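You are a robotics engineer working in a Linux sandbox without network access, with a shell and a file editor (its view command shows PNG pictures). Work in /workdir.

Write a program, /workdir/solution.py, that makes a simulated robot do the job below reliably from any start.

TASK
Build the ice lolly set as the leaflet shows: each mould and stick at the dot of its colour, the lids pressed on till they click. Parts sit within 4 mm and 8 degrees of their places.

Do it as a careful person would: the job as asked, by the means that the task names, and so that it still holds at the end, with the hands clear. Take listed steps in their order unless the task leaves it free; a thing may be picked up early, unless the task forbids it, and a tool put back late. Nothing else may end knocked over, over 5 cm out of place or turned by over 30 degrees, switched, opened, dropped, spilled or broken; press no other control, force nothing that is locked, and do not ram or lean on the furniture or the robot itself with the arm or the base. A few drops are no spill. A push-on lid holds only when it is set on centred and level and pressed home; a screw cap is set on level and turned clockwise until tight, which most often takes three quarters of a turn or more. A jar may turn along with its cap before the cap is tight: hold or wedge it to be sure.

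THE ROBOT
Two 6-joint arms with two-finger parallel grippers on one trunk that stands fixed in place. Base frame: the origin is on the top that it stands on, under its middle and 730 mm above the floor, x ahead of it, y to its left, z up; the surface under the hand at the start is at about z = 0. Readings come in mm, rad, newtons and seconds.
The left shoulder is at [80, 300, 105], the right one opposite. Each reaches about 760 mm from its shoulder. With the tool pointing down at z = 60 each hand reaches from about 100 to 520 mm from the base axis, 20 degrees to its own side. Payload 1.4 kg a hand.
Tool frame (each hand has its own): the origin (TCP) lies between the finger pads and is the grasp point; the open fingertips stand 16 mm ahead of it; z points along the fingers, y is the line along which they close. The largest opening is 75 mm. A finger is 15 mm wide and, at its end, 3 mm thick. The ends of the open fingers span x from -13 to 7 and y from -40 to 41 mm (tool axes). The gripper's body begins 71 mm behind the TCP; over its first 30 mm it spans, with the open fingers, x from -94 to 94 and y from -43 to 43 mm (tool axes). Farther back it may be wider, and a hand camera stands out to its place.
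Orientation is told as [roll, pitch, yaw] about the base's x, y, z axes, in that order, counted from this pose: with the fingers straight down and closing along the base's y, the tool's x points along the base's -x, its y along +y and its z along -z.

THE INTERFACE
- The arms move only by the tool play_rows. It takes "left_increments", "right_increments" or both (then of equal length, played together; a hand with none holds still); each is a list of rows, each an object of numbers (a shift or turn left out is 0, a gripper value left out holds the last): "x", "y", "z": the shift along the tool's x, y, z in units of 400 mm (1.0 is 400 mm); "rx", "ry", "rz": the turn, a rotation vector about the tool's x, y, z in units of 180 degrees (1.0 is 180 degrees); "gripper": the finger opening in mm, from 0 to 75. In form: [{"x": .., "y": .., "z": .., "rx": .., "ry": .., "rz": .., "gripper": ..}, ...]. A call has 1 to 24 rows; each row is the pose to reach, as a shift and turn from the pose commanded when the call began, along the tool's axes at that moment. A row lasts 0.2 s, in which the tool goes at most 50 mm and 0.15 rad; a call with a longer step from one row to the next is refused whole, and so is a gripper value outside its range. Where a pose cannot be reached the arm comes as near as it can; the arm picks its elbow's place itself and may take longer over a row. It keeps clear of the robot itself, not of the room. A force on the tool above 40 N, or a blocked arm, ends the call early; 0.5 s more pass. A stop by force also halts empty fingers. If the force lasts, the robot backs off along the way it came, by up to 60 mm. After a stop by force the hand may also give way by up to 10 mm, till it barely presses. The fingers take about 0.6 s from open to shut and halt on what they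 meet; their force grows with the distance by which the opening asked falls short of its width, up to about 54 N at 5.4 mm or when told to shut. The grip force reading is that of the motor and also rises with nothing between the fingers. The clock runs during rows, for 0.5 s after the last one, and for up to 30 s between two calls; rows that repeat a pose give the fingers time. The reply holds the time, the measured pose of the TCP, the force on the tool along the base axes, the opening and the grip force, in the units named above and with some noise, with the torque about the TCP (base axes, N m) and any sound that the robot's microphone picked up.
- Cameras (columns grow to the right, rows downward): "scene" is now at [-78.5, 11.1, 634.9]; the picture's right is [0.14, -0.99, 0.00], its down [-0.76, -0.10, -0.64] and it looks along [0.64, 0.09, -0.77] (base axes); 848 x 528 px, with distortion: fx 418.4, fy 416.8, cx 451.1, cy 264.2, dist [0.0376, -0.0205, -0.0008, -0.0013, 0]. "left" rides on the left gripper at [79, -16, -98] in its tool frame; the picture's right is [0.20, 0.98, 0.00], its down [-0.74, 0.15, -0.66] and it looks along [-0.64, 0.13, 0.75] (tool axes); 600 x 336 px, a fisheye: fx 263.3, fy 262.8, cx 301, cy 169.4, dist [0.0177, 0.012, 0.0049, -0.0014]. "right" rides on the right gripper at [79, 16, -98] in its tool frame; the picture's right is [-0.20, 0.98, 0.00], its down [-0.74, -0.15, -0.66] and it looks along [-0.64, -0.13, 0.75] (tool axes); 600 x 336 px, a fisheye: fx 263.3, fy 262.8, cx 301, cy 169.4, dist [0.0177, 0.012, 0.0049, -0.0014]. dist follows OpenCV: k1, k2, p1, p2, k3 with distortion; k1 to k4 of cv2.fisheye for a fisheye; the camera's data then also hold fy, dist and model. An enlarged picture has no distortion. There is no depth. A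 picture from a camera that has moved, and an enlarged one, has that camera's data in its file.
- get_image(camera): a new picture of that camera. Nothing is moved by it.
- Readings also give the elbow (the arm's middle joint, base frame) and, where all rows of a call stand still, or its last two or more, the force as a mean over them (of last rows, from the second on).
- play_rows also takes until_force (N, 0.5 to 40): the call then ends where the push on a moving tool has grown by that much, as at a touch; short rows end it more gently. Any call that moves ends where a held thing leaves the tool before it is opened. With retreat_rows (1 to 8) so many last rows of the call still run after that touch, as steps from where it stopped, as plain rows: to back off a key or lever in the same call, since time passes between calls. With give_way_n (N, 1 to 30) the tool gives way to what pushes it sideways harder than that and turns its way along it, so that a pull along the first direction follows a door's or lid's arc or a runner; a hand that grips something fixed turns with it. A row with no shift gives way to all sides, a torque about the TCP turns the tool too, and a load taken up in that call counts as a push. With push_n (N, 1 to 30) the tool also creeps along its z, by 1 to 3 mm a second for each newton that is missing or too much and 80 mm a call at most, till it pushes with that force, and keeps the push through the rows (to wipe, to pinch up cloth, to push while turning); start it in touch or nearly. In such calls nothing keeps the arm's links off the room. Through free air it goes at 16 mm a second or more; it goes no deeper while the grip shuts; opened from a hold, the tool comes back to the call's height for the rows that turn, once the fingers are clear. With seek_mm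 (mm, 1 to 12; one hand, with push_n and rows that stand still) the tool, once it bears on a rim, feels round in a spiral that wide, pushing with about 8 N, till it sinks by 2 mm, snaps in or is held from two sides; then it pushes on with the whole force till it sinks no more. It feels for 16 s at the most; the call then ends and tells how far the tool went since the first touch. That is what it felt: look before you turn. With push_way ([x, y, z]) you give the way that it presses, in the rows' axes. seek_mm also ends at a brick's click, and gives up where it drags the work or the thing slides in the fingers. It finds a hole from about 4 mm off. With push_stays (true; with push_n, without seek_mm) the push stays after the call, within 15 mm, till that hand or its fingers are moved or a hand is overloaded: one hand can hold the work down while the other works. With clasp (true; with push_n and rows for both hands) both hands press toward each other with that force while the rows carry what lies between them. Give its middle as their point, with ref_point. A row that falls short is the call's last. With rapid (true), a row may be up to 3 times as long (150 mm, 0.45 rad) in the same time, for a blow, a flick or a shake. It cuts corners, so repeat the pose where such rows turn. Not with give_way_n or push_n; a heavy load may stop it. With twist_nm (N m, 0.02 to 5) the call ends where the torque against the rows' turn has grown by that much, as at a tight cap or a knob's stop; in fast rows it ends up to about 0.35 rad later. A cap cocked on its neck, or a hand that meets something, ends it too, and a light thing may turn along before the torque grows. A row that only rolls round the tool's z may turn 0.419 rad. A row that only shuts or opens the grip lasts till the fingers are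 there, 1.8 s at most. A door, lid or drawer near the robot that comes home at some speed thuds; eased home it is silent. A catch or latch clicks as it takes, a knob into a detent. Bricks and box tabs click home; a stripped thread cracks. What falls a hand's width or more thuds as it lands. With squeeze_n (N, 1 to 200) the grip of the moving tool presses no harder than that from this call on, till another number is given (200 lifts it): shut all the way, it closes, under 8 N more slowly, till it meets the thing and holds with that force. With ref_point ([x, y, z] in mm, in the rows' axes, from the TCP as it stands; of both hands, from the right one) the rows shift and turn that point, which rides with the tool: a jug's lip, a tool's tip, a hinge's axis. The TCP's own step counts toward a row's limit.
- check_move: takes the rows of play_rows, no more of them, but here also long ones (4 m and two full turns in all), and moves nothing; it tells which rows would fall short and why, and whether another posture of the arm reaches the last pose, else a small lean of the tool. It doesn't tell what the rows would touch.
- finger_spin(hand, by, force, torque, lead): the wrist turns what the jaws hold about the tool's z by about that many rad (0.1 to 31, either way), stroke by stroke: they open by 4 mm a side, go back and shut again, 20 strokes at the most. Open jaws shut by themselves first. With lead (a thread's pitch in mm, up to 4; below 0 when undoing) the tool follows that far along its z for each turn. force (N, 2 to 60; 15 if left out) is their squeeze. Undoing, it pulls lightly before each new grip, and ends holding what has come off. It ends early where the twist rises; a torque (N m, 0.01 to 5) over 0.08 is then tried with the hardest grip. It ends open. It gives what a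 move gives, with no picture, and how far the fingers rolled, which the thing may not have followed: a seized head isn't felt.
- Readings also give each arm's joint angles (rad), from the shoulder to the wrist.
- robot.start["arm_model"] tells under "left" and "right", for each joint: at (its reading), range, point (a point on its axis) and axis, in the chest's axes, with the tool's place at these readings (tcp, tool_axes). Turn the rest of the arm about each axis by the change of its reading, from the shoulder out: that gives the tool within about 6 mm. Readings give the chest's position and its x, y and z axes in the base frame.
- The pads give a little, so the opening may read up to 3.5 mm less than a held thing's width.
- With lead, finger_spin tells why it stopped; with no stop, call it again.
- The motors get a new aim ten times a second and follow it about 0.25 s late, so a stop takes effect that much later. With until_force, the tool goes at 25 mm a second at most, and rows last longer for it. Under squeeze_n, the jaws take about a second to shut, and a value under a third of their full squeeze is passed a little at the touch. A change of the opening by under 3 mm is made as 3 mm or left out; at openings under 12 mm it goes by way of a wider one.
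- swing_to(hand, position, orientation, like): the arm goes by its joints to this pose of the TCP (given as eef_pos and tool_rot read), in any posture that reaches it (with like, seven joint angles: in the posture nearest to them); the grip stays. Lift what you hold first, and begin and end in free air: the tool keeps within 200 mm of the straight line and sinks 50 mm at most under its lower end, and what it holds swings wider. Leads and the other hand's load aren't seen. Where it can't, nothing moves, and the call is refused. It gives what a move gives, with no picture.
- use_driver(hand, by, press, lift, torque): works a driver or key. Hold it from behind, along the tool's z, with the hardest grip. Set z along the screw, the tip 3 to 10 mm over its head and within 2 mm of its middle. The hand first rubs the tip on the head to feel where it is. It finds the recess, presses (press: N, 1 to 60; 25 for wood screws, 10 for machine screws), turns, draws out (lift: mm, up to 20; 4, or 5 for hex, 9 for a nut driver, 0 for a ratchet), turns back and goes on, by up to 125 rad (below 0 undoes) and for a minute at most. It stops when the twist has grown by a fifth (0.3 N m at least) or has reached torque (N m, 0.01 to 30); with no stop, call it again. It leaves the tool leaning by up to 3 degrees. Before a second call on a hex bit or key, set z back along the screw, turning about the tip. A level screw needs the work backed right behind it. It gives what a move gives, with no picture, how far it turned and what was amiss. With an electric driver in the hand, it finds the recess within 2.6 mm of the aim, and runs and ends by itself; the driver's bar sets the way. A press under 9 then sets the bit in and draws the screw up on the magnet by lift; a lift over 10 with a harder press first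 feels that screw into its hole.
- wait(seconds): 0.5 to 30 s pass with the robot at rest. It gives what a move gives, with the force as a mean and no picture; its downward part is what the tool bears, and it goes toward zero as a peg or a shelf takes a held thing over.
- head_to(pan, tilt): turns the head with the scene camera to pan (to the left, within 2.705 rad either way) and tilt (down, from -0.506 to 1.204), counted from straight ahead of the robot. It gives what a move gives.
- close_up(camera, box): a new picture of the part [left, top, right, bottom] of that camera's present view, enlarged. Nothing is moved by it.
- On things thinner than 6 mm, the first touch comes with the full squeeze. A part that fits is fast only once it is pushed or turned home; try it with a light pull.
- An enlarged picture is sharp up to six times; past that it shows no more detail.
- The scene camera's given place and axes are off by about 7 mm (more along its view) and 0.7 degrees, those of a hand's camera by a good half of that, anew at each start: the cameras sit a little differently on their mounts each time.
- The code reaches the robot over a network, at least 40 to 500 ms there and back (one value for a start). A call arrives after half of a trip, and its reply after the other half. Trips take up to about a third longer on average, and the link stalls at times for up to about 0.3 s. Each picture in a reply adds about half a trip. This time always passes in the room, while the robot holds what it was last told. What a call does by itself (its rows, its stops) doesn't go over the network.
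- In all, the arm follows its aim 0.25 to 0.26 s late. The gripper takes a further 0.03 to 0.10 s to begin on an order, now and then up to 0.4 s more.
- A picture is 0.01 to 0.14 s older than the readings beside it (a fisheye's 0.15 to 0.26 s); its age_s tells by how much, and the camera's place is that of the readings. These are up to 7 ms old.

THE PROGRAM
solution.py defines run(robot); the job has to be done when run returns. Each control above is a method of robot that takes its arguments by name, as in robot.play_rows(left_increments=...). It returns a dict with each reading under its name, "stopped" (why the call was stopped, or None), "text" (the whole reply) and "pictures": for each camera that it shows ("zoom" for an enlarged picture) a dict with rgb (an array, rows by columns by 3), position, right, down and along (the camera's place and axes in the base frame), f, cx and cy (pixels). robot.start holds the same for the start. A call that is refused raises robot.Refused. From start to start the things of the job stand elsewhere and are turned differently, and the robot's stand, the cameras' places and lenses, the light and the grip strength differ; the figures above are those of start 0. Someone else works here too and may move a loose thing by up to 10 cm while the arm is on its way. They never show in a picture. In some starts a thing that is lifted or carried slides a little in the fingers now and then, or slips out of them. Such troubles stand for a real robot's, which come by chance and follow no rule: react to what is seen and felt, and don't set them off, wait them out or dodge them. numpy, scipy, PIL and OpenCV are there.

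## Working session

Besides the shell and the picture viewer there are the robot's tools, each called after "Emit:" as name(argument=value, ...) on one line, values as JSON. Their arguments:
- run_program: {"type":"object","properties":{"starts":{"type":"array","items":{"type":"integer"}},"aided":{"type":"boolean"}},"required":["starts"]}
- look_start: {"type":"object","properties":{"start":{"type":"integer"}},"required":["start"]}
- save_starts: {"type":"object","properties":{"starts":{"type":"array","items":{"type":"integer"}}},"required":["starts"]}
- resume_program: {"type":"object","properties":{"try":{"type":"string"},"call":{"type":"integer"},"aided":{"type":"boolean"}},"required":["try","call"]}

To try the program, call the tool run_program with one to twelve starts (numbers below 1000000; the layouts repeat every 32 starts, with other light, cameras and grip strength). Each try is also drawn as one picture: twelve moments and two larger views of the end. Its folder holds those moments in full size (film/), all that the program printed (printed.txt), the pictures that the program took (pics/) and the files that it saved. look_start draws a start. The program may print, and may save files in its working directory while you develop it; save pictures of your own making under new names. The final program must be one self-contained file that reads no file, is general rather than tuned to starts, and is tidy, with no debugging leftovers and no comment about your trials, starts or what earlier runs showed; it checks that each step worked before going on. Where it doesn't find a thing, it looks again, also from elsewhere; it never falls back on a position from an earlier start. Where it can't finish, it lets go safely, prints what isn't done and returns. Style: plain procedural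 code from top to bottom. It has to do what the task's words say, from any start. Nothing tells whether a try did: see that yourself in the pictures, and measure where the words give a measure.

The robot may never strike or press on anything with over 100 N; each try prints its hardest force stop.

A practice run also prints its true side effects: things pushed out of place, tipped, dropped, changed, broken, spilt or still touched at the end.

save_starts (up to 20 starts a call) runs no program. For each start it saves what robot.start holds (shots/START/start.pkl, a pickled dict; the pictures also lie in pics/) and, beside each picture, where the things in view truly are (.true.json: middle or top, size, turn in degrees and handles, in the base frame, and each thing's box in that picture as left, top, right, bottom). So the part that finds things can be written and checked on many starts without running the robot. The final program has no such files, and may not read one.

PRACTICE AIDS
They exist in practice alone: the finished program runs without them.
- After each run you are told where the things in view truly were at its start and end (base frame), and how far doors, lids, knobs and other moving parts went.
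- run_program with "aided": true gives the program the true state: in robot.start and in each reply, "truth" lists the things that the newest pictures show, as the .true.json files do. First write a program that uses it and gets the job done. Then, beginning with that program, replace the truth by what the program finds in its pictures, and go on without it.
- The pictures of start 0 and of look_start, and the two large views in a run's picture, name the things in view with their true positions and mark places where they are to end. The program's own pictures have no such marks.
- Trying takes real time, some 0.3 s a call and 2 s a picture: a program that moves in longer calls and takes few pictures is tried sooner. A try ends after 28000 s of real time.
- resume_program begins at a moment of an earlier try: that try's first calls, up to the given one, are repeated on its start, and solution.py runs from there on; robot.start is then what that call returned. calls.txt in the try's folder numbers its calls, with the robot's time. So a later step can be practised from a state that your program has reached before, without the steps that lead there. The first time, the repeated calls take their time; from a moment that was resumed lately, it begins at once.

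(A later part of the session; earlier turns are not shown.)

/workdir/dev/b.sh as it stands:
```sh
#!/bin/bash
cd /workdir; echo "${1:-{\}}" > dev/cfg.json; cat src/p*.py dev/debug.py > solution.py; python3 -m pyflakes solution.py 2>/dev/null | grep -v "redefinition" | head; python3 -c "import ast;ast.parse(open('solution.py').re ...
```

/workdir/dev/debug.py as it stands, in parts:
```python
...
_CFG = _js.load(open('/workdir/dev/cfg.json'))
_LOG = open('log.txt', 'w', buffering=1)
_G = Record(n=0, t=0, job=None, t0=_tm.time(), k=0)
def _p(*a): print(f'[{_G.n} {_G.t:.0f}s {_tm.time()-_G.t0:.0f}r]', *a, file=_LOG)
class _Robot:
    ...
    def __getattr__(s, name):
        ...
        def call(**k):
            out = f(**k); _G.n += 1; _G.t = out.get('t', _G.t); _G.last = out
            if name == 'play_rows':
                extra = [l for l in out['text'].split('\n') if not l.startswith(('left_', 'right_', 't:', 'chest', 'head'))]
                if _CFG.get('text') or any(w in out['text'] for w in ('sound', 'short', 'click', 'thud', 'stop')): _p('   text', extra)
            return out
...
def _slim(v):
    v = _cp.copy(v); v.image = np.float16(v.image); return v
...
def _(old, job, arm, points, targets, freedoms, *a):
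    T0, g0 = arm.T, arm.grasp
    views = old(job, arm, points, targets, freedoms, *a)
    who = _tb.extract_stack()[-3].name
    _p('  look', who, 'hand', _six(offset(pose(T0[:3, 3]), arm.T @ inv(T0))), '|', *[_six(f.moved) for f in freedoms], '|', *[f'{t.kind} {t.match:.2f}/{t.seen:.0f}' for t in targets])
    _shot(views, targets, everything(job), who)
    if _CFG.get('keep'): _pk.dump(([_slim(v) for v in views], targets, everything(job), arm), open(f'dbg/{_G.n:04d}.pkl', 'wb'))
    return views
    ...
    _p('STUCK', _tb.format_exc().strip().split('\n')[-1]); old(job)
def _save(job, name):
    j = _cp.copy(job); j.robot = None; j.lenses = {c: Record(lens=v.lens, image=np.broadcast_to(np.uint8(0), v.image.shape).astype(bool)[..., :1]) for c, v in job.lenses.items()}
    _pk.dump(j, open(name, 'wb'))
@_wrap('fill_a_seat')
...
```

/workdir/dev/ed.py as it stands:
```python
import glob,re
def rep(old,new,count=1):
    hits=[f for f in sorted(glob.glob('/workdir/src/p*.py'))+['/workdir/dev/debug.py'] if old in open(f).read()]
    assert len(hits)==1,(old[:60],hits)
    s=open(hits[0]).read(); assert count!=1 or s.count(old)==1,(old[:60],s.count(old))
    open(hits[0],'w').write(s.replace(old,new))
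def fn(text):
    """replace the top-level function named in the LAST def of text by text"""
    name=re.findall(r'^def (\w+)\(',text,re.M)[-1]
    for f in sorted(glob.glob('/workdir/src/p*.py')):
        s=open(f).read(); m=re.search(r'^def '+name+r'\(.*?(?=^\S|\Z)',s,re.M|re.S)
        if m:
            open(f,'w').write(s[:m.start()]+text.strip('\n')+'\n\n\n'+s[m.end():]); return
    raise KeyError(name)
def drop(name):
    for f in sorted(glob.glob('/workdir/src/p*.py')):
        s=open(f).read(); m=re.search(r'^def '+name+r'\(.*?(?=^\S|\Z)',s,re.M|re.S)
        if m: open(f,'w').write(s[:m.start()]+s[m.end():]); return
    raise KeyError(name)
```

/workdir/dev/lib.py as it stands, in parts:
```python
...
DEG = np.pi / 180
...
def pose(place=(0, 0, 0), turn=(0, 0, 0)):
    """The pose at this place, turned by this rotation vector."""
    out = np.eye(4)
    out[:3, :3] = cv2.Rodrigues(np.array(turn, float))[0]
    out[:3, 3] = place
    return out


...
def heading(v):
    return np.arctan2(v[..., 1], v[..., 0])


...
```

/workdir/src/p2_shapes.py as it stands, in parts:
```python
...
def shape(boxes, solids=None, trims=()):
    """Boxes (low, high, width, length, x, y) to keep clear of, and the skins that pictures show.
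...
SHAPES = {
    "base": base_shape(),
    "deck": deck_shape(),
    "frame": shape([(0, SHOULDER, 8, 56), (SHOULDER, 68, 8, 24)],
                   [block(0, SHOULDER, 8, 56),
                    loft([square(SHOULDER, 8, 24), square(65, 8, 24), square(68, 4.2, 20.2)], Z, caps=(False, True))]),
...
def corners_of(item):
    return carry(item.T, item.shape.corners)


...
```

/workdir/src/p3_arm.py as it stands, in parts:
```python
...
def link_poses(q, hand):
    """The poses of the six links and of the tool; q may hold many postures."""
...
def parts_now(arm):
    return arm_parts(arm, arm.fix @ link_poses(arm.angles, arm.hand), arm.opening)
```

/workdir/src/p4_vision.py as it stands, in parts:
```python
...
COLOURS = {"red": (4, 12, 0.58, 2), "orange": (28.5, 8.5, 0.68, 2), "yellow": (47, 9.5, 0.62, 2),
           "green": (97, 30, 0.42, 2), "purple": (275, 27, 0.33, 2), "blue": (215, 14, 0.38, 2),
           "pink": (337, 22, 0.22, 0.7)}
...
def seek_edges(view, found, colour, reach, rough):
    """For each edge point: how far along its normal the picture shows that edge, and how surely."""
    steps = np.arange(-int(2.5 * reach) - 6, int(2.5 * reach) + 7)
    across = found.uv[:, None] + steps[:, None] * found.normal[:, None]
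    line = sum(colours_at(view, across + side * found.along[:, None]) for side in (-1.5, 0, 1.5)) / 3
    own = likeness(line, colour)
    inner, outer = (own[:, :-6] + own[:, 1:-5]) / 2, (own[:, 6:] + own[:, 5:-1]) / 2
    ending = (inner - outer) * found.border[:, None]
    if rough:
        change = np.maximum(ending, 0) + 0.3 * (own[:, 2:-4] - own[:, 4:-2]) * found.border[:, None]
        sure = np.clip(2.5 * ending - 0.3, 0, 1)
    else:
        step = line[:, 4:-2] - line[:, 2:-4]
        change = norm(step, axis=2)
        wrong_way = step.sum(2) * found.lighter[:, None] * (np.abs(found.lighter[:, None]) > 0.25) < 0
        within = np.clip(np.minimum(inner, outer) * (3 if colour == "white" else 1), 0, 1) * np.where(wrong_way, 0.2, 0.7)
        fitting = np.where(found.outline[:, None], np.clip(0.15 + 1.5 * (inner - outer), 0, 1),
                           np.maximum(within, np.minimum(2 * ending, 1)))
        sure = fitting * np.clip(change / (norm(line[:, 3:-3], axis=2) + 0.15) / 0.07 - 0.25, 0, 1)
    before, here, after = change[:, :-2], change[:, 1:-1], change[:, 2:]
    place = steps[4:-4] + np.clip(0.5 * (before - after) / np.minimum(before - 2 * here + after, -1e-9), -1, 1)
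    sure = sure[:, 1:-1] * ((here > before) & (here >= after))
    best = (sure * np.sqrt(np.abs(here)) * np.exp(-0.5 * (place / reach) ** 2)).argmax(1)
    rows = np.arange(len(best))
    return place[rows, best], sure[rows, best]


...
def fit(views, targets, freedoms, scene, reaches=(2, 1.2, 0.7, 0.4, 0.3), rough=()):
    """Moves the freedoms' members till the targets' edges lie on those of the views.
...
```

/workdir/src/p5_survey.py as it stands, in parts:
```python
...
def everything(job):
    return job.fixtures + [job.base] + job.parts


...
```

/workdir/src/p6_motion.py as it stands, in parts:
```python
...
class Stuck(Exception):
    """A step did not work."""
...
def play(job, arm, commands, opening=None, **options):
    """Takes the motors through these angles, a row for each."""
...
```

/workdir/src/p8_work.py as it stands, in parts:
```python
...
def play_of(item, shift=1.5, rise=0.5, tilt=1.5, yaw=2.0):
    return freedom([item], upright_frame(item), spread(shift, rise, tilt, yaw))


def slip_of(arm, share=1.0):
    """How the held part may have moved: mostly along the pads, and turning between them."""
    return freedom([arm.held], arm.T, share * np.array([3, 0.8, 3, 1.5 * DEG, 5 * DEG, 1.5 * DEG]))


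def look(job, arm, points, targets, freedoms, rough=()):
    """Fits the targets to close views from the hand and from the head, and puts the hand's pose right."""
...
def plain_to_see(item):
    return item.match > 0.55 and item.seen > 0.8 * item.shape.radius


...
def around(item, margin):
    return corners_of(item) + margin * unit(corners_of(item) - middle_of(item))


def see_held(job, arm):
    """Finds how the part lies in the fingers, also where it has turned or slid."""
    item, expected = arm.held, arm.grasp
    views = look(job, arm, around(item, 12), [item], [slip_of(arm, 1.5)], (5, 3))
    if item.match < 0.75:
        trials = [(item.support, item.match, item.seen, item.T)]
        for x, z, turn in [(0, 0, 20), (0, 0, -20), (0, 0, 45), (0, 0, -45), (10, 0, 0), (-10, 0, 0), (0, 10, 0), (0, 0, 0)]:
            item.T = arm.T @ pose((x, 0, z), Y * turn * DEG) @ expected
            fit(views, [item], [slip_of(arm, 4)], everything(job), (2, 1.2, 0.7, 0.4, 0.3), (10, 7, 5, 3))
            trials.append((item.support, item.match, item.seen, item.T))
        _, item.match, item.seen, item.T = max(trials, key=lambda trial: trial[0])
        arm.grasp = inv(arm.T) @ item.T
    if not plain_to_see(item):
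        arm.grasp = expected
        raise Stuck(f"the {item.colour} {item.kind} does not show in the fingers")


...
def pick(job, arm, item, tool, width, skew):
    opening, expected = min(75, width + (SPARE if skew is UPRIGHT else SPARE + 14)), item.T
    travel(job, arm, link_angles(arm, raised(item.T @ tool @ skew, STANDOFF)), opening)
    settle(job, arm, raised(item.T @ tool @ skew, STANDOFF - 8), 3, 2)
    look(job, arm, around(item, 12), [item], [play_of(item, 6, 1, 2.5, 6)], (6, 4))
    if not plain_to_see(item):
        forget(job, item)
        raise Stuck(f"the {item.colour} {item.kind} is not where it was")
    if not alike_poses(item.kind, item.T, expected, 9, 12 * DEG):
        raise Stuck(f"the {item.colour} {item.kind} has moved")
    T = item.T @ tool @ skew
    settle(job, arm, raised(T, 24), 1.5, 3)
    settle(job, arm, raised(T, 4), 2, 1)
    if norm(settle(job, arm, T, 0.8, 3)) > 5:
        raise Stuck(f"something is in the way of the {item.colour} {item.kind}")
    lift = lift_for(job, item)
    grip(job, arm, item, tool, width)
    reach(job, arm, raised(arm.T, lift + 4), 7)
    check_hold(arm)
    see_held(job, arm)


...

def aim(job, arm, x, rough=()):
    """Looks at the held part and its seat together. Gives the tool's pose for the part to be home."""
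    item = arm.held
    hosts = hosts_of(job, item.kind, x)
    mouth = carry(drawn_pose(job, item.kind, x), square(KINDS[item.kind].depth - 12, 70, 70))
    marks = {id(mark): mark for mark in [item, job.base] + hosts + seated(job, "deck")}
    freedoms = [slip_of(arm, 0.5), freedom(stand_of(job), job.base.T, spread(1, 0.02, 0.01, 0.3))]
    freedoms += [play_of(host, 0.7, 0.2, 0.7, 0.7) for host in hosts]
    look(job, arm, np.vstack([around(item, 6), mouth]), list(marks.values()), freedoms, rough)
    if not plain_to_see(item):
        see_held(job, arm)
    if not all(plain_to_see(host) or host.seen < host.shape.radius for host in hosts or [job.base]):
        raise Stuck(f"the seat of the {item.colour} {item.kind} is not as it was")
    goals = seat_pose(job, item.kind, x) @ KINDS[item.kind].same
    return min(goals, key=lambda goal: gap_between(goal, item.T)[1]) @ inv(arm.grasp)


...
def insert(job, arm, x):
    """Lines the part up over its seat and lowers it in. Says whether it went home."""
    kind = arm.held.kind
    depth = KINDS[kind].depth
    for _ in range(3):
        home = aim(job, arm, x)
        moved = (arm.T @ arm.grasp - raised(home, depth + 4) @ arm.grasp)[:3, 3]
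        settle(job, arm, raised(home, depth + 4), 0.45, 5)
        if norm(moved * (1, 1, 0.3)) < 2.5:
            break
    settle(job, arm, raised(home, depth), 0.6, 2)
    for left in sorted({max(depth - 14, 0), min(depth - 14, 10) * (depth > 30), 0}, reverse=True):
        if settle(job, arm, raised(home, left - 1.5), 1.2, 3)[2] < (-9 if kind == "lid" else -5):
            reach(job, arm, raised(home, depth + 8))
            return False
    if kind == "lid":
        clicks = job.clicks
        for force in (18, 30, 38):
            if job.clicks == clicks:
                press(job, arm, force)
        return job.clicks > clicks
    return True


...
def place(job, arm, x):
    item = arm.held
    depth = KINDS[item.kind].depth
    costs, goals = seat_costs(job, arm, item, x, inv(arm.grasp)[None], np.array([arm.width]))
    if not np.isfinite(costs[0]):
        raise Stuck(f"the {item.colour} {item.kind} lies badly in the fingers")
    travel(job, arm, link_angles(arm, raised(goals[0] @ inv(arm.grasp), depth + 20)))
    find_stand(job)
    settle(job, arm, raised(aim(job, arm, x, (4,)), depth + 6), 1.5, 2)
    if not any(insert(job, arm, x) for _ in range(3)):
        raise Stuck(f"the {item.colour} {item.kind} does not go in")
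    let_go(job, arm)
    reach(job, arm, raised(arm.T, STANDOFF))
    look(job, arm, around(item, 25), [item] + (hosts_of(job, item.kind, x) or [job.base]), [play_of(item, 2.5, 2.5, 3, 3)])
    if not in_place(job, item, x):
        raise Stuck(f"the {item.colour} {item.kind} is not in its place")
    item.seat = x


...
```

View /workdir/tmp/a.png

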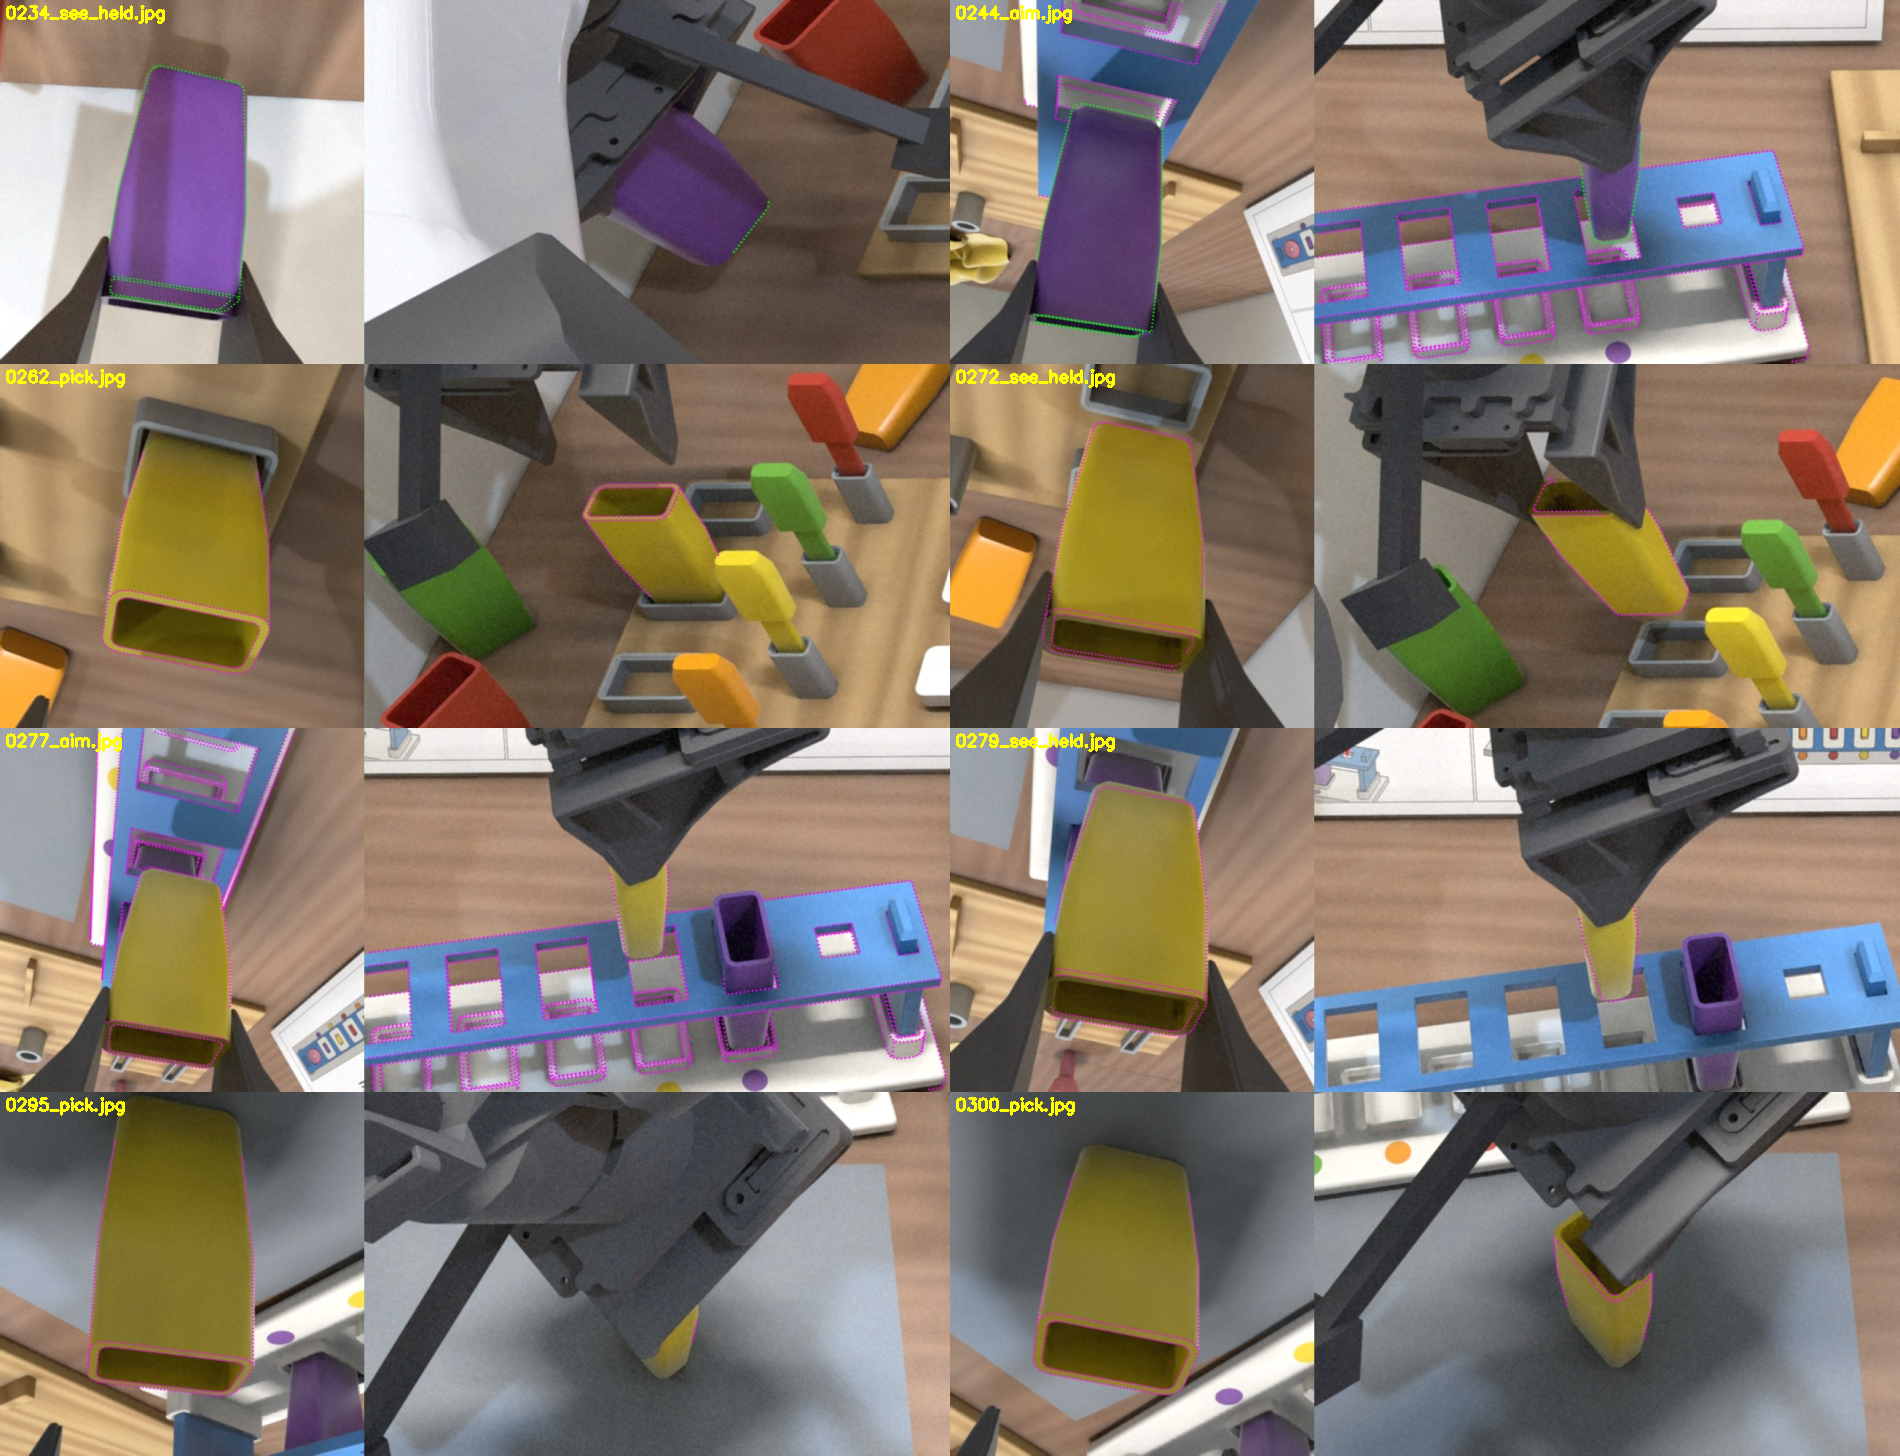

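```bash
cd /workdir/dev; df -h /workdir | tail -1; du -sh ../runs; python3 - <<'EOF'
from ed import *
fn('''
def likeness(image, colour, pale=False):
    """For each pixel, from 0 to 1, how much it is of this colour; with pale, also where gloss washes it out."""
    hue, saturation, value = np.moveaxis(cv2.cvtColor(image, cv2.COLOR_RGB2HSV), -1, 0)
    if colour == "white":
        return np.clip((0.28 - saturation) / 0.18, 0, 1) * np.clip(value - 0.05, 0, 1)
    middle, width, least, most = COLOURS[colour]
    off = np.abs((hue - middle + 180) % 360 - 180)
    rich = saturation / (least + 0.15) if pale else (saturation - least) / 0.1 + 0.5
    return (np.clip((width - off) / (6 if pale else 3) + 0.5 + 0.3 * pale, 0, 1) * np.clip(rich, 0, 1)
            * np.clip((most - saturation) / 0.1 + 0.5, 0, 1) * np.clip((value - 0.03) / 0.05, 0, 1))
''')
rep("own = likeness(line, colour)","own = likeness(line, colour, pale=True)")
fn('''
def see_held(job, arm):
    """Finds how the part lies in the fingers, also where it has turned or slid."""
    item, expected = arm.held, arm.grasp
    views = look(job, arm, around(item, 12), [item], [slip_of(arm)])
    slips = [(0, 0, 0), (0, 0, 18), (0, 0, -18), (10, 0, 0), (-10, 0, 0), (0, 10, 0), (0, 0, 45), (0, 0, -45)]
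    try_poses(job, views, item, [arm.T @ pose((x, 0, z), Y * turn * DEG) @ expected for x, z, turn in slips],
              lambda: slip_of(arm, 3))
    arm.grasp = inv(arm.T) @ item.T if plain_to_see(item) else expected
    if not plain_to_see(item):
        raise Stuck(f"the {item.colour} {item.kind} does not show in the fingers")
''')
rep('''def see_held(job, arm):''','''def try_poses(job, views, item, poses, play):
    """While the item does not fit the views well, fits it from each of these poses, and keeps the best."""
    best = item.support, item.match, item.seen, item.T
    for T in poses:
        if best[1] < 0.8:
            item.T = T
            fit(views, [item], [play()], everything(job), (3, 2, 1.2, 0.7, 0.4, 0.3), (9, 6, 4))
            best = max(best, (item.support, item.match, item.seen, item.T), key=lambda trial: trial[0])
    item.support, item.match, item.seen, item.T = best


def see_held(job, arm):''')
rep('''    look(job, arm, around(item, 12), [item], [play_of(item, 6, 1, 2.5, 6)], (6, 4))
''','''    views = look(job, arm, around(item, 12), [item], [play_of(item, 4, 1, 2.5, 5)], (5,))
    try_poses(job, views, item, [expected], lambda: play_of(item, 12, 3, 10, 12))
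''')
rep("aim(job, arm, x, (4,))","aim(job, arm, x)")
rep("def aim(job, arm, x, rough=()):","def aim(job, arm, x):")
rep("list(marks.values()), freedoms, rough)","list(marks.values()), freedoms)")
rep("    T0, g0 = arm.T, arm.grasp\n","    T0, g0 = arm.T, arm.grasp\n    pre = _pk.dumps((_bare(job), arm.hand, points, targets, freedoms, a)) if _CFG.get('keep') else 0\n")
rep("_pk.dump(([_slim(v) for v in views], targets, everything(job), arm), open(f'dbg/{_G.n:04d}.pkl', 'wb'))","_pk.dump((pre, _G.pics[-2:], who), open(f'dbg/{_G.n:04d}.pkl', 'wb'))")
rep("_G.last = out\n","_G.last = out\n            if name in ('close_up', 'get_image'): _G.pics = _G.pics[-1:] + [out['pictures']]\n")
rep("t0=_tm.time(), k=0)","t0=_tm.time(), k=0, pics=[])")
rep('''def _save(job, name):
    j = _cp.copy(job); j.robot = None; j.lenses = {c: Record(lens=v.lens, image=np.broadcast_to(np.uint8(0), v.image.shape).astype(bool)[..., :1]) for c, v in job.lenses.items()}
    _pk.dump(j, open(name, 'wb'))''','''def _bare(job):
    j = _cp.copy(job); j.robot = None; j.lenses = {c: Record(lens=v.lens, image=np.zeros(v.image.shape[:2] + (0,))) for c, v in job.lenses.items()}
    return j
def _save(job, name): _pk.dump(_bare(job), open(name, 'wb'))''')
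EOF
./b.sh '{"keep":1,"resume":"/workdir/runs/015_start0/job_219.pkl"}'; rm -rf ../runs/016*/dbg
```

```text
/dev/vda        252G  2.3G   79G   3% /
673M	../runs
{"keep":1,"resume":"/workdir/runs/015_start0/job_219.pkl"}
```

Emit:
resume_program(try="015_start0", call=219)

```text
start 0: the program ran to its end; ended at 555 s after 176 calls; force stops 0; side effects: none; picture: runs/017_start0/film.png
truly, at the start (base frame, mm): lolly stand base middle [322.0, 51.0, 13.0], turned -81.0 degrees; end frame middle [370.0, -266.0, 43.0], turned 0.0 degrees; end frame middle [435.0, -266.0, 43.0], turned 0.0 degrees; mould deck middle [340.0, -170.0, 24.0], turned 0.0 degrees; lolly mould middle [379.0, 516.0, 38.0], turned 46.0 degrees; lolly stick middle [393.0, 344.0, 58.0], turned 0.0 degrees; lolly mould middle [540.0, 356.0, 11.0], turned 164.0 degrees; lolly stick middle [287.0, 344.0, 58.0], turned 0.0 degrees; lolly mould middle [295.0, 473.0, 38.0], turned -112.0 degrees; lolly stick middle [449.0, 344.0, 58.0], turned 0.0 degrees; lolly mould middle [394.0, 418.0, 47.0], turned 0.0 degrees; lolly stick middle [341.0, 344.0, 58.0], turned 0.0 degrees; lolly mould middle [208.0, 483.0, 38.0], turned -105.0 degrees; lolly stick middle [233.0, 344.0, 58.0], turned 0.0 degrees; lolly filler middle [392.0, -364.0, 32.0], turned -83.0 degrees; drip lid middle [286.0, 266.0, 17.0], turned 0.0 degrees
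truly, at the end (base frame, mm): lolly stand base middle [322.0, 51.0, 13.0], turned -81.0 degrees; end frame middle [342.0, -79.0, 46.0], turned 99.0 degrees; end frame middle [301.0, 181.0, 46.0], turned 99.0 degrees; mould deck middle [321.0, 50.0, 65.0], turned -81.0 degrees; lolly mould middle [379.0, 516.0, 38.0], turned 46.0 degrees; lolly stick middle [393.0, 344.0, 58.0], turned 0.0 degrees; lolly mould middle [540.0, 356.0, 11.0], turned 164.0 degrees; lolly stick middle [287.0, 344.0, 58.0], turned 0.0 degrees; lolly mould middle [176.0, 45.0, 38.0], turned -156.0 degrees; lolly stick middle [449.0, 344.0, 58.0], turned 0.0 degrees; lolly mould middle [325.0, 31.0, 50.0], turned -81.0 degrees; lolly stick middle [341.0, 344.0, 58.0], turned 0.0 degrees; lolly mould middle [330.0, -9.0, 50.0], turned 99.0 degrees; lolly stick middle [233.0, 344.0, 58.0], turned 0.0 degrees; lolly filler middle [392.0, -364.0, 32.0], turned -83.0 degrees; drip lid middle [286.0, 266.0, 17.0], turned 0.0 degrees
Trying again: the purple mould lies badly in the fingers
Trying again: the left arm was stopped: stopped in row 3 (left hand): the arm was blocked (forearm on something outside); the commanded pose is now the measured one
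Trying again: something is in the way of the red mould
Trying again: something is in the way of the red mould
Trying again: the red mould does not show in the fingers
seated 5 calls 395 real 161
```

```bash
cd /workdir/runs/017*; grep -v "settle\|route\|look\|fingers [0-9]" log.txt | cut -c1-200 | head -70
```

```text
[219 0s 1r] PLAN purple mould [210.3 482.4  37.6] yaw 75.9 tilt 0.3 m 0.70/192 x 60 left cost 2.3 skew False tilt 40 ['40.0 [-8.   0.  74.4] [ 0.6  0.  -0.8]'] 
[234 330s 13r] FAILED purple mould [210.6 483.6  82.2] yaw 76.2 tilt 1.0 m 0.91/209 off [-505.8  -44.    32.7]
[234 330s 13r] STUCK <run_path>.Stuck: the purple mould lies badly in the fingers
[246 352s 27r] survey ('scene',) missing []
[246 352s 27r]     purple mould [170.7 -67.3  37.8] yaw -247.1 tilt 1.1 m 0.98/118
[246 352s 28r] PLAN purple mould [170.7 -67.3  37.8] yaw -247.1 tilt 1.1 m 0.98/118 x 60 left cost 1.7 skew False tilt 31 ['40.0 [ 6.7  0.  75.7] [-0.5  0.  -0.9]'] 
[290 399s 63r] PLACED purple mould [335.3  -9.   49.2] yaw -260.9 tilt 0.4 m 0.82/194 off [ 0.4  0.3 -0.3]
[290 399s 63r] PLAN yellow mould [397.  418.1  46.6] yaw 0.2 tilt 0.4 m 0.92/176 x 20 left cost 1.7 skew False tilt 20 ['40.0 [-5.3  0.  76.7] [ 0.3  0.  -0.9]'] 
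[328 443s 95r] PLACED yellow mould [328.4  29.5  49.2] yaw -81.2 tilt 0.9 m 0.84/220 off [ 1.3 -0.3 -0.3]
[328 443s 95r] PLAN red mould [297.7 472.9  37.6] yaw 68.3 tilt 0.5 m 0.84/187 x -20 left cost 2.0 skew False tilt 20 ['22.0 [ 0.   5.3 76.7] [ 0.  -0.3 -0.9]'] 
[337 457s 102r]    text ["left joints allow a turn about the tool's z of: [0.873, -3.316]", 'the left forearm leant on something, up to 23 N', 'stops so far: 1', 'stopped in row 3 (left hand): the arm
[337 457s 102r] STUCK <run_path>.Stuck: the left arm was stopped: stopped in row 3 (left hand): the arm was blocked (forearm on something outside); the commanded pose is now the measured one
[338 459s 103r]    text ["left joints allow a turn about the tool's z of: [0.873, -3.316]", 'the left forearm leant on something, up to 6 N', 'stops so far: 1']
[339 462s 104r]    text ["left joints allow a turn about the tool's z of: [0.698, -0.524]", 'stops so far: 1']
[339 462s 104r] PLAN red mould [296.9 472.   38.4] yaw 68.5 tilt 0.1 m 0.94/349 x -20 left cost 2.4 skew False tilt 20 ['22.0 [ 0.   5.3 76.7] [ 0.  -0.3 -0.9]'] 
[340 466s 106r]    text ["left joints allow a turn about the tool's z of: [0.873, -3.316]", 'the left forearm leant on something, up to 10 N', 'stops so far: 1']
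[341 467s 106r]    text ["left joints allow a turn about the tool's z of: [0.873, -3.316]", 'the left forearm leant on something, up to 19 N', 'stops so far: 1']
[342 468s 107r]    text ["left joints allow a turn about the tool's z of: [0.873, -3.316]", 'the left forearm leant on something, up to 16 N', 'stops so far: 1']
[345 470s 109r]    text ["left joints allow a turn about the tool's z of: [0.873, -3.316]", 'the left forearm leant on something, up to 20 N', 'stops so far: 1']
[346 471s 109r]    text ["left joints allow a turn about the tool's z of: [0.873, -3.316]", 'the left forearm leant on something, up to 20 N', 'stops so far: 1']
[347 472s 110r]    text ["left joints allow a turn about the tool's z of: [0.873, -3.316]", 'the left forearm leant on something, up to 17 N', 'stops so far: 1']
[348 474s 111r]    text ["left joints allow a turn about the tool's z of: [0.873, -3.316]", 'the left forearm leant on something, up to 26 N', 'stops so far: 1']
[349 475s 112r]    text ["left joints allow a turn about the tool's z of: [0.873, -3.316]", 'the left forearm leant on something, up to 24 N', 'stops so far: 1']
[350 476s 112r]    text ["left joints allow a turn about the tool's z of: [0.873, -3.316]", 'the left forearm leant on something, up to 25 N', 'stops so far: 1']
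[351 478s 112r]    text ["left joints allow a turn about the tool's z of: [0.873, -3.316]", 'the left forearm leant on something, up to 19 N', 'stops so far: 1']
[351 478s 112r] STUCK <run_path>.Stuck: something is in the way of the red mould
[352 479s 113r]    text ["left joints allow a turn about the tool's z of: [0.873, -3.316]", 'the left forearm leant on something, up to 19 N', 'stops so far: 1']
[353 483s 115r]    text ["left joints allow a turn about the tool's z of: [0.524, -0.524]", 'the left forearm leant on something, up to 7 N', 'stops so far: 1']
[353 483s 115r] PLAN red mould [296.7 471.6  38.8] yaw 68.3 tilt 0.1 m 0.93/375 x -20 left cost 2.5 skew False tilt 30 ['22.0 [ 0.   6.7 75.7] [ 0.  -0.5 -0.9]'] 
[354 487s 117r]    text ["left joints allow a turn about the tool's z of: [0.873, -3.316]", 'the left forearm leant on something, up to 23 N', 'stops so far: 1']
[355 489s 118r]    text ["left joints allow a turn about the tool's z of: [0.873, -3.316]", 'the left forearm leant on something, up to 28 N', 'stops so far: 1']
[356 490s 118r]    text ["left joints allow a turn about the tool's z of: [0.873, -3.316]", 'the left forearm leant on something, up to 27 N', 'stops so far: 1']
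[359 494s 121r]    text ["left joints allow a turn about the tool's z of: [0.873, -3.491]", 'the left forearm leant on something, up to 34 N', 'hardest press of base, trunk or arm so far: 34 N', 'stop
[360 496s 122r]    text ["left joints allow a turn about the tool's z of: [0.873, -3.316]", 'the left forearm leant on something, up to 33 N', 'hardest press of base, trunk or arm so far: 34 N', 'stop
[361 498s 123r]    text ["left joints allow a turn about the tool's z of: [0.873, -3.316]", 'the left forearm leant on something, up to 33 N', 'hardest press of base, trunk or arm so far: 34 N', 'stop
[362 500s 124r]    text ["left joints allow a turn about the tool's z of: [0.873, -3.316]", 'the left forearm leant on something, up to 39 N', 'hardest press of base, trunk or arm so far: 39 N', 'stop
[363 503s 125r]    text ["left joints allow a turn about the tool's z of: [0.873, -3.491]", 'the left forearm leant on something, up to 39 N', 'hardest press of base, trunk or arm so far: 39 N', 'stop
[364 505s 126r]    text ["left joints allow a turn about the tool's z of: [0.873, -3.491]", 'the left forearm leant on something, up to 39 N', 'hardest press of base, trunk or arm so far: 39 N', 'stop
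[365 508s 128r]    text ["left joints allow a turn about the tool's z of: [0.873, -3.491]", 'the left forearm leant on something, up to 38 N', 'hardest press of base, trunk or arm so far: 39 N', 'stop
[365 508s 128r] STUCK <run_path>.Stuck: something is in the way of the red mould
[366 510s 128r]    text ["left joints allow a turn about the tool's z of: [0.873, -3.316]", 'the left forearm leant on something, up to 37 N', 'hardest press of base, trunk or arm so far: 39 N', 'stop
[367 514s 130r]    text ["left joints allow a turn about the tool's z of: [0.524, -0.524]", 'the left forearm leant on something, up to 11 N', 'hardest press of base, trunk or arm so far: 39 N', 'stop
[367 514s 130r] PLAN red mould [296.8 471.8  38.4] yaw 68.8 tilt 0.3 m 0.96/307 x -20 left cost 2.7 skew False tilt 10 ['22.0 [ 0.   3.7 77.5] [ 0.  -0.2 -1. ]'] 
[368 518s 132r]    text ["left joints allow a turn about the tool's z of: [1.047, -3.142]", 'hardest press of base, trunk or arm so far: 39 N', 'stops so far: 1']
[369 519s 132r]    text ["left joints allow a turn about the tool's z of: [1.047, -3.142]", 'hardest press of base, trunk or arm so far: 39 N', 'stops so far: 1']
[372 521s 134r]    text ["left joints allow a turn about the tool's z of: [1.047, -3.316]", 'hardest press of base, trunk or arm so far: 39 N', 'stops so far: 1']
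[373 522s 135r]    text ["left joints allow a turn about the tool's z of: [1.047, -3.316]", 'hardest press of base, trunk or arm so far: 39 N', 'stops so far: 1']
[374 523s 135r]    text ["left joints allow a turn about the tool's z of: [1.047, -3.316]", 'hardest press of base, trunk or arm so far: 39 N', 'stops so far: 1']
[375 524s 135r]    text ["left joints allow a turn about the tool's z of: [1.047, -3.142]", 'hardest press of base, trunk or arm so far: 39 N', 'stops so far: 1']
[376 525s 136r]    text ["left joints allow a turn about the tool's z of: [1.047, -3.142]", 'hardest press of base, trunk or arm so far: 39 N', 'stops so far: 1']
[377 527s 137r]    text ["left joints allow a turn about the tool's z of: [1.047, -3.142]", 'hardest press of base, trunk or arm so far: 39 N', 'stops so far: 1']
[378 529s 139r]    text ["left joints allow a turn about the tool's z of: [1.047, -3.316]", 'hardest press of base, trunk or arm so far: 39 N', 'stops so far: 1']
[381 536s 144r]    text ["left joints allow a turn about the tool's z of: [2.967, -1.222]", 'hardest press of base, trunk or arm so far: 39 N', 'stops so far: 1']
[387 536s 151r] FAILED red mould [319.   71.1 130.1] yaw -260.7 tilt 0.9 m 0.50/152 off [-1.1 -2.9 80.6]
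[387 536s 151r] STUCK <run_path>.Stuck: the red mould does not show in the fingers
[388 542s 155r]    text ["left joints allow a turn about the tool's z of: [2.094, -2.094]", 'hardest press of base, trunk or arm so far: 39 N', 'stops so far: 1']
[389 544s 156r]    text ["left joints allow a turn about the tool's z of: [2.094, -2.094]", 'hardest press of base, trunk or arm so far: 39 N', 'stops so far: 1']
[390 546s 157r]    text ["left joints allow a turn about the tool's z of: [2.094, -2.269]", 'hardest press of base, trunk or arm so far: 39 N', 'stops so far: 1']
[391 546s 157r]    text ["left joints allow a turn about the tool's z of: [2.094, -2.269]", 'hardest press of base, trunk or arm so far: 39 N', 'stops so far: 1']
[392 547s 158r]    text ["left joints allow a turn about the tool's z of: [2.094, -2.269]", 'hardest press of base, trunk or arm so far: 39 N', 'stops so far: 1']
[393 549s 159r]    text ["left joints allow a turn about the tool's z of: [2.094, -2.269]", 'hardest press of base, trunk or arm so far: 39 N', 'stops so far: 1']
[394 550s 159r]    text ["left joints allow a turn about the tool's z of: [2.094, -2.269]", 'hardest press of base, trunk or arm so far: 39 N', 'stops so far: 1']
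[395 554s 161r]    text ["left joints allow a turn about the tool's z of: [0.698, -0.698]", 'hardest press of base, trunk or arm so far: 39 N', 'stops so far: 1']
[395 554s 161r] END NoneType: None
```

```bash
cd /workdir/runs/017*; ls film; sed -n '/^\[328/,/^\[339/p' log.txt | cut -c1-200; cd ../../dev; python3 - <<'EOF'
from emu import *
import glob
job=pickle.load(open('../runs/017_start0/job_328.pkl','rb'))
for w in job.room[2:]+job.fixtures: print(w.kind,w.T[:3,3],np.degrees(S.heading(w.T[:3,0])))
print(job.arms['left'].zero)
EOF
```

```text
00_309s.png
01_325s.png
02_353s.png
03_372s.png
04_373s.png
05_393s.png
06_424s.png
07_449s.png
08_474s.png
09_500s.png
10_536s.png
11_555s.png
[328 443s 95r]   look place hand [ 0.1 -0.6 -0.5 -0.1 -0.2 -0.2] | [ 0.  -0.8 -0.4 -0.7  0.6 -0.5] | mould 0.84/220 deck 0.99/1432
[328 443s 95r] PLACED yellow mould [328.4  29.5  49.2] yaw -81.2 tilt 0.9 m 0.84/220 off [ 1.3 -0.3 -0.3]
[328 443s 95r] PLAN red mould [297.7 472.9  37.6] yaw 68.3 tilt 0.5 m 0.84/187 x -20 left cost 2.0 skew False tilt 20 ['22.0 [ 0.   5.3 76.7] [ 0.  -0.3 -0.9]'] 
[328 443s 95r]     route left 56 gaps 26 14 14 [ 0.7  0.   1.8  1.1 -0.3 -1. ]
[331 452s 99r]     settle (3, 2) x 2 z 113.8 left [-2.3  3.7 -4.6] 1.4deg F [ 0.5 -3.8  3.9]
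[333 452s 100r]   look pick hand [ 3.6 -3.2 -0.9 -0.2 -0.3 -0.2] | [-0.8 -0.9  0.8 -0.4  0.2  0.2] | mould 0.94/349
[336 456s 102r]     settle (1.5, 3) x 3 z 101.6 left [-7.1  6.1 -7.7] 2.7deg F [ 0.1 -6.5  3.8]
[337 457s 102r]    text ["left joints allow a turn about the tool's z of: [0.873, -3.316]", 'the left forearm leant on something, up to 23 N', 'stops so far: 1', 'stopped in row 3 (left hand): the arm
[337 457s 102r] STUCK <run_path>.Stuck: the left arm was stopped: stopped in row 3 (left hand): the arm was blocked (forearm on something outside); the commanded pose is now the measured one
[338 459s 103r]    text ["left joints allow a turn about the tool's z of: [0.873, -3.316]", 'the left forearm leant on something, up to 6 N', 'stops so far: 1']
[338 459s 103r]     route left 34 gaps 25 25 80 [ 0.  -0.6  1.2  1.4  0.   0. ]
[339 462s 104r]    text ["left joints allow a turn about the tool's z of: [0.698, -0.524]", 'stops so far: 1']
wall [ 712.4 -119.4    0. ] 0.25
wall [376.3 546.4   0. ] 90.0
wall [ 528.8 -769.9    0. ] -91.5
leaflet [508.   51.3   1.9] 0.046041238897131916
stick tray [342.8 343.    9. ] 0.17950832292302069
deck tray [ 342.4 -170.    21. ] 0.49837465459148106
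[-0. -0. -0. -0.  0.  0.]
```

View /workdir/runs/017_start0/film.png

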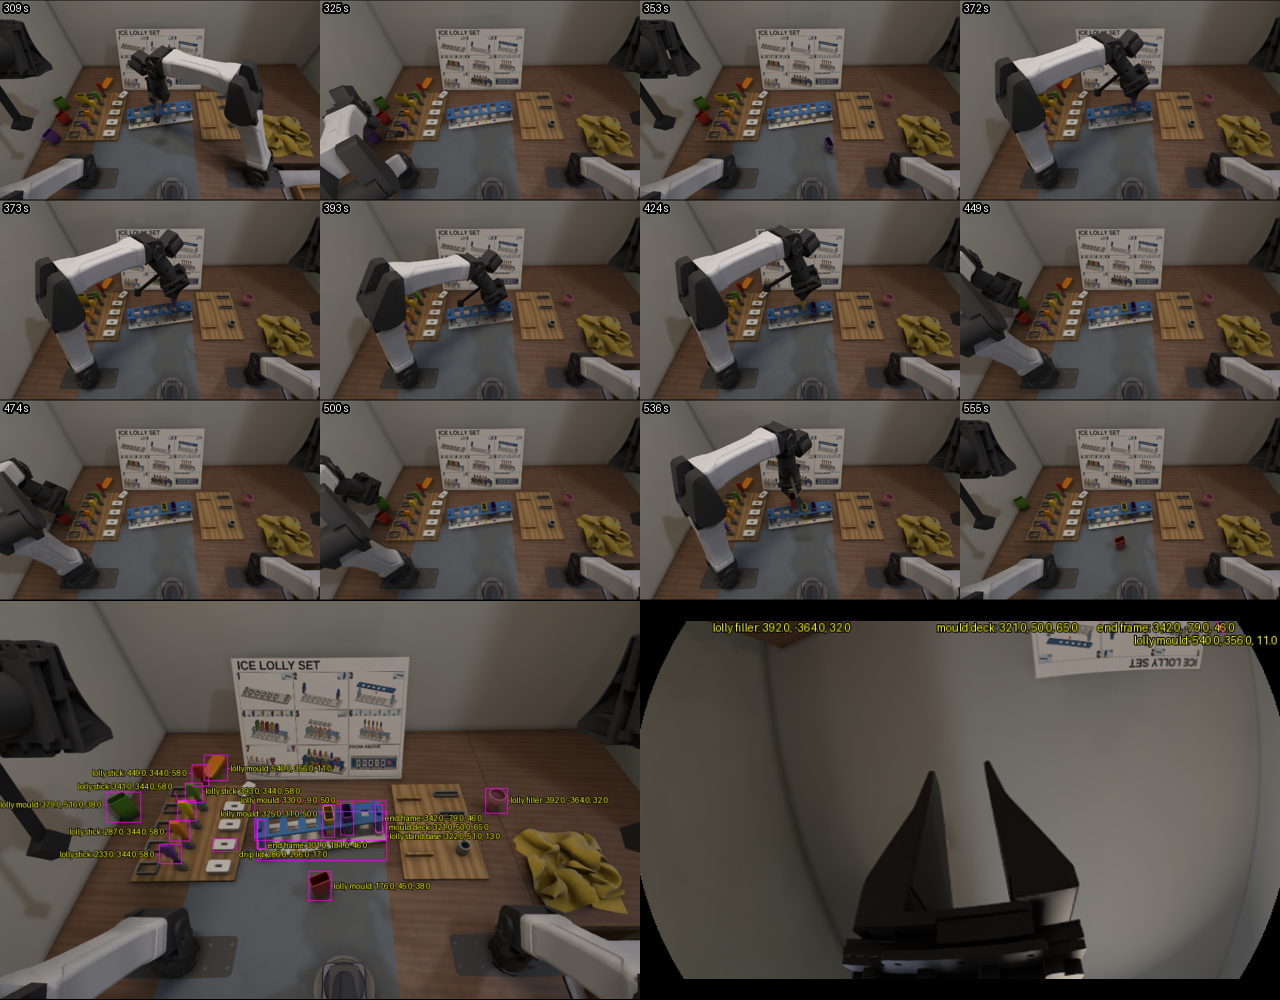

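```bash
cd /workdir/dev; cat >> emu.py <<'EOF'
import glob
def load_look(run,n):
    pre,pics,who=pickle.load(open(glob.glob(f'/workdir/runs/{run}*/dbg/{n:04d}.pkl')[0],'rb'))
    job,hand,points,targets,freedoms,a=pickle.loads(pre)
    for t in job.room+S.everything(job): t.shape=S.SHAPES[t.kind]
    it=iter(pics); job.robot=S.Record(close_up=lambda **k:dict(pictures=next(it)),get_image=lambda **k:dict(pictures=next(it)))
    return job,job.arms[hand],points,targets,freedoms,a
def read_pic(f):
    p=json.load(open(f[:-3]+'json')); p={k:(np.array(v) if isinstance(v,list) else v) for k,v in p.items()}; p['rgb']=cv2.imread(f)[...,::-1].copy(); return p
EOF
ls ../runs/017*/dbg/*.jpg | sed 's/.*\///' | tr '\n' ' '; ls ../runs/017*/pics/*scene.png | sed 's/.*\///' | tr '\n' ' '; cat ../runs/017*/pics/*scene.json | head -c 600; python3 - <<'EOF'
from emu import *
np.set_printoptions(precision=2)
for f in sorted(glob.glob('../runs/017*/dbg/*pick.jpg')):
    job,arm,*_=load_look('017',int(f.split('/')[-1][:4]))
    L=arm.fix@S.link_poses(arm.angles,'left')
    print(f[-13:],arm.angles,[(str(p.kind),round(S.corners_of(p)[:,1].max())) for p in S.parts_now(arm)],'j4',L[3,:3,3],'j5',L[4,:3,3],'wall normal in link3',L[3,1,:3],'link2',L[2,1,:3],'link4',L[4,1,:3])
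EOF
```

```text
0224_pick.jpg 0234_see_held.jpg 0250_pick.jpg 0258_see_held.jpg 0263_aim.jpg 0267_aim.jpg 0274_aim.jpg 0290_place.jpg 0295_pick.jpg 0305_see_held.jpg 0310_aim.jpg 0314_aim.jpg 0328_place.jpg 0333_pick.jpg 0344_pick.jpg 0358_pick.jpg 0371_pick.jpg 0380_see_held.jpg 0385_aim.jpg 0387_see_held.jpg 284_scene.png 300_scene.png 349_scene.png 428_scene.png {"position": [-79.5, 0.0, 632.6], "right": [0.0004, -1.0, 0.0], "down": [-0.7838, -0.0003, -0.621], "along": [0.621, 0.0002, -0.7838], "f": 418.4, "cx": 451.1, "cy": 264.2, "fy": 416.8, "dist": [0.0376, -0.0205, -0.0008, -0.0013, 0], "model": "radial", "age_s": 0.085}{"position": [-79.5, 0.0, 632.6], "right": [0.0004, -1.0, 0.0], "down": [-0.7838, -0.0003, -0.621], "along": [0.621, 0.0002, -0.7838], "f": 418.4, "cx": 451.1, "cy": 264.2, "fy": 416.8, "dist": [0.0376, -0.0205, -0.0008, -0.0013, 0], "model": "radial", "age_s": 0.071}{"position": [-79.5, 0.0, 632.6], "right": [0.0004, -1.0, 0.0], 0224_pick.jpg [ 0.65 -0.55  2.37  0.75  0.42  0.54] [("('finger', 1)", 525), ("('finger', -1)", 507), ("('palm', 1)", 524), ('wrist', 464), ('forearm', 430), ('upper arm', 368)] j4 [159.04 377.94 327.95] j5 [191.3  402.77 266.15] wall normal in link3 [ 0.51  0.79 -0.34] link2 [0.59 0.79 0.15] link4 [ 0.51  0.59 -0.63]
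0250_pick.jpg [-1.29  0.08  1.84  0.7   0.06  0.09] [("('finger', 1)", -1), ("('finger', -1)", -33), ("('palm', 1)", 87), ('wrist', 89), ('forearm', 289), ('upper arm', 334)] j4 [136.53  16.36 341.09] j5 [147.4  -19.29 277.16] wall normal in link3 [-0.83  0.28  0.48] link2 [-0.9   0.28 -0.33] link4 [-0.83  0.32  0.46]
0295_pick.jpg [ 0.35  0.18  1.64  1.   -0.12 -0.34] [("('finger', 1)", 475), ("('finger', -1)", 392), ("('palm', 1)", 464), ('wrist', 469), ('forearm', 458), ('upper arm', 380)] j4 [353.26 409.01 363.1 ] j5 [375.13 417.27 292.89] wall normal in link3 [ 0.33  0.94 -0.11] link2 [0.34 0.94 0.08] link4 [ 0.33  0.94 -0.  ]
0333_pick.jpg [ 0.66 -0.01  1.85  1.1  -0.3  -1.03] [("('finger', 1)", 526), ("('finger', -1)", 466), ("('palm', 1)", 528), ('wrist', 529), ('forearm', 517), ('upper arm', 373)] j4 [265.54 464.31 361.96] j5 [277.26 473.51 289.47] wall normal in link3 [ 0.61  0.78 -0.12] link2 [0.6  0.78 0.16] link4 [0.61 0.79 0.11]
0344_pick.jpg [ 0.66 -0.02  1.83  1.11 -0.3  -1.03] [("('finger', 1)", 527), ("('finger', -1)", 466), ("('palm', 1)", 529), ('wrist', 528), ('forearm', 515), ('upper arm', 372)] j4 [263.77 462.36 368.43] j5 [276.74 472.52 296.28] wall normal in link3 [ 0.6   0.79 -0.14] link2 [0.6  0.79 0.15] link4 [0.6  0.79 0.1 ]
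0358_pick.jpg [ 0.71 -0.12  1.9   0.99 -0.48 -1.1 ] [("('finger', 1)", 526), ("('finger', -1)", 467), ("('palm', 1)", 535), ('wrist', 532), ('forearm', 507), ('upper arm', 373)] j4 [234.32 455.79 374.96] j5 [254.52 473.49 306.01] wall normal in link3 [ 0.62  0.75 -0.24] link2 [0.65 0.75 0.14] link4 [0.62 0.78 0.13]
0371_pick.jpg [ 0.59  0.11  1.73  1.22 -0.14 -0.96] [("('finger', 1)", 527), ("('finger', -1)", 466), ("('palm', 1)", 527), ('wrist', 525), ('forearm', 518), ('upper arm', 388)] j4 [302.16 465.45 361.14] j5 [307.76 469.22 287.45] wall normal in link3 [ 0.56  0.83 -0.05] link2 [0.54 0.83 0.15] link4 [0.56 0.83 0.06]
```

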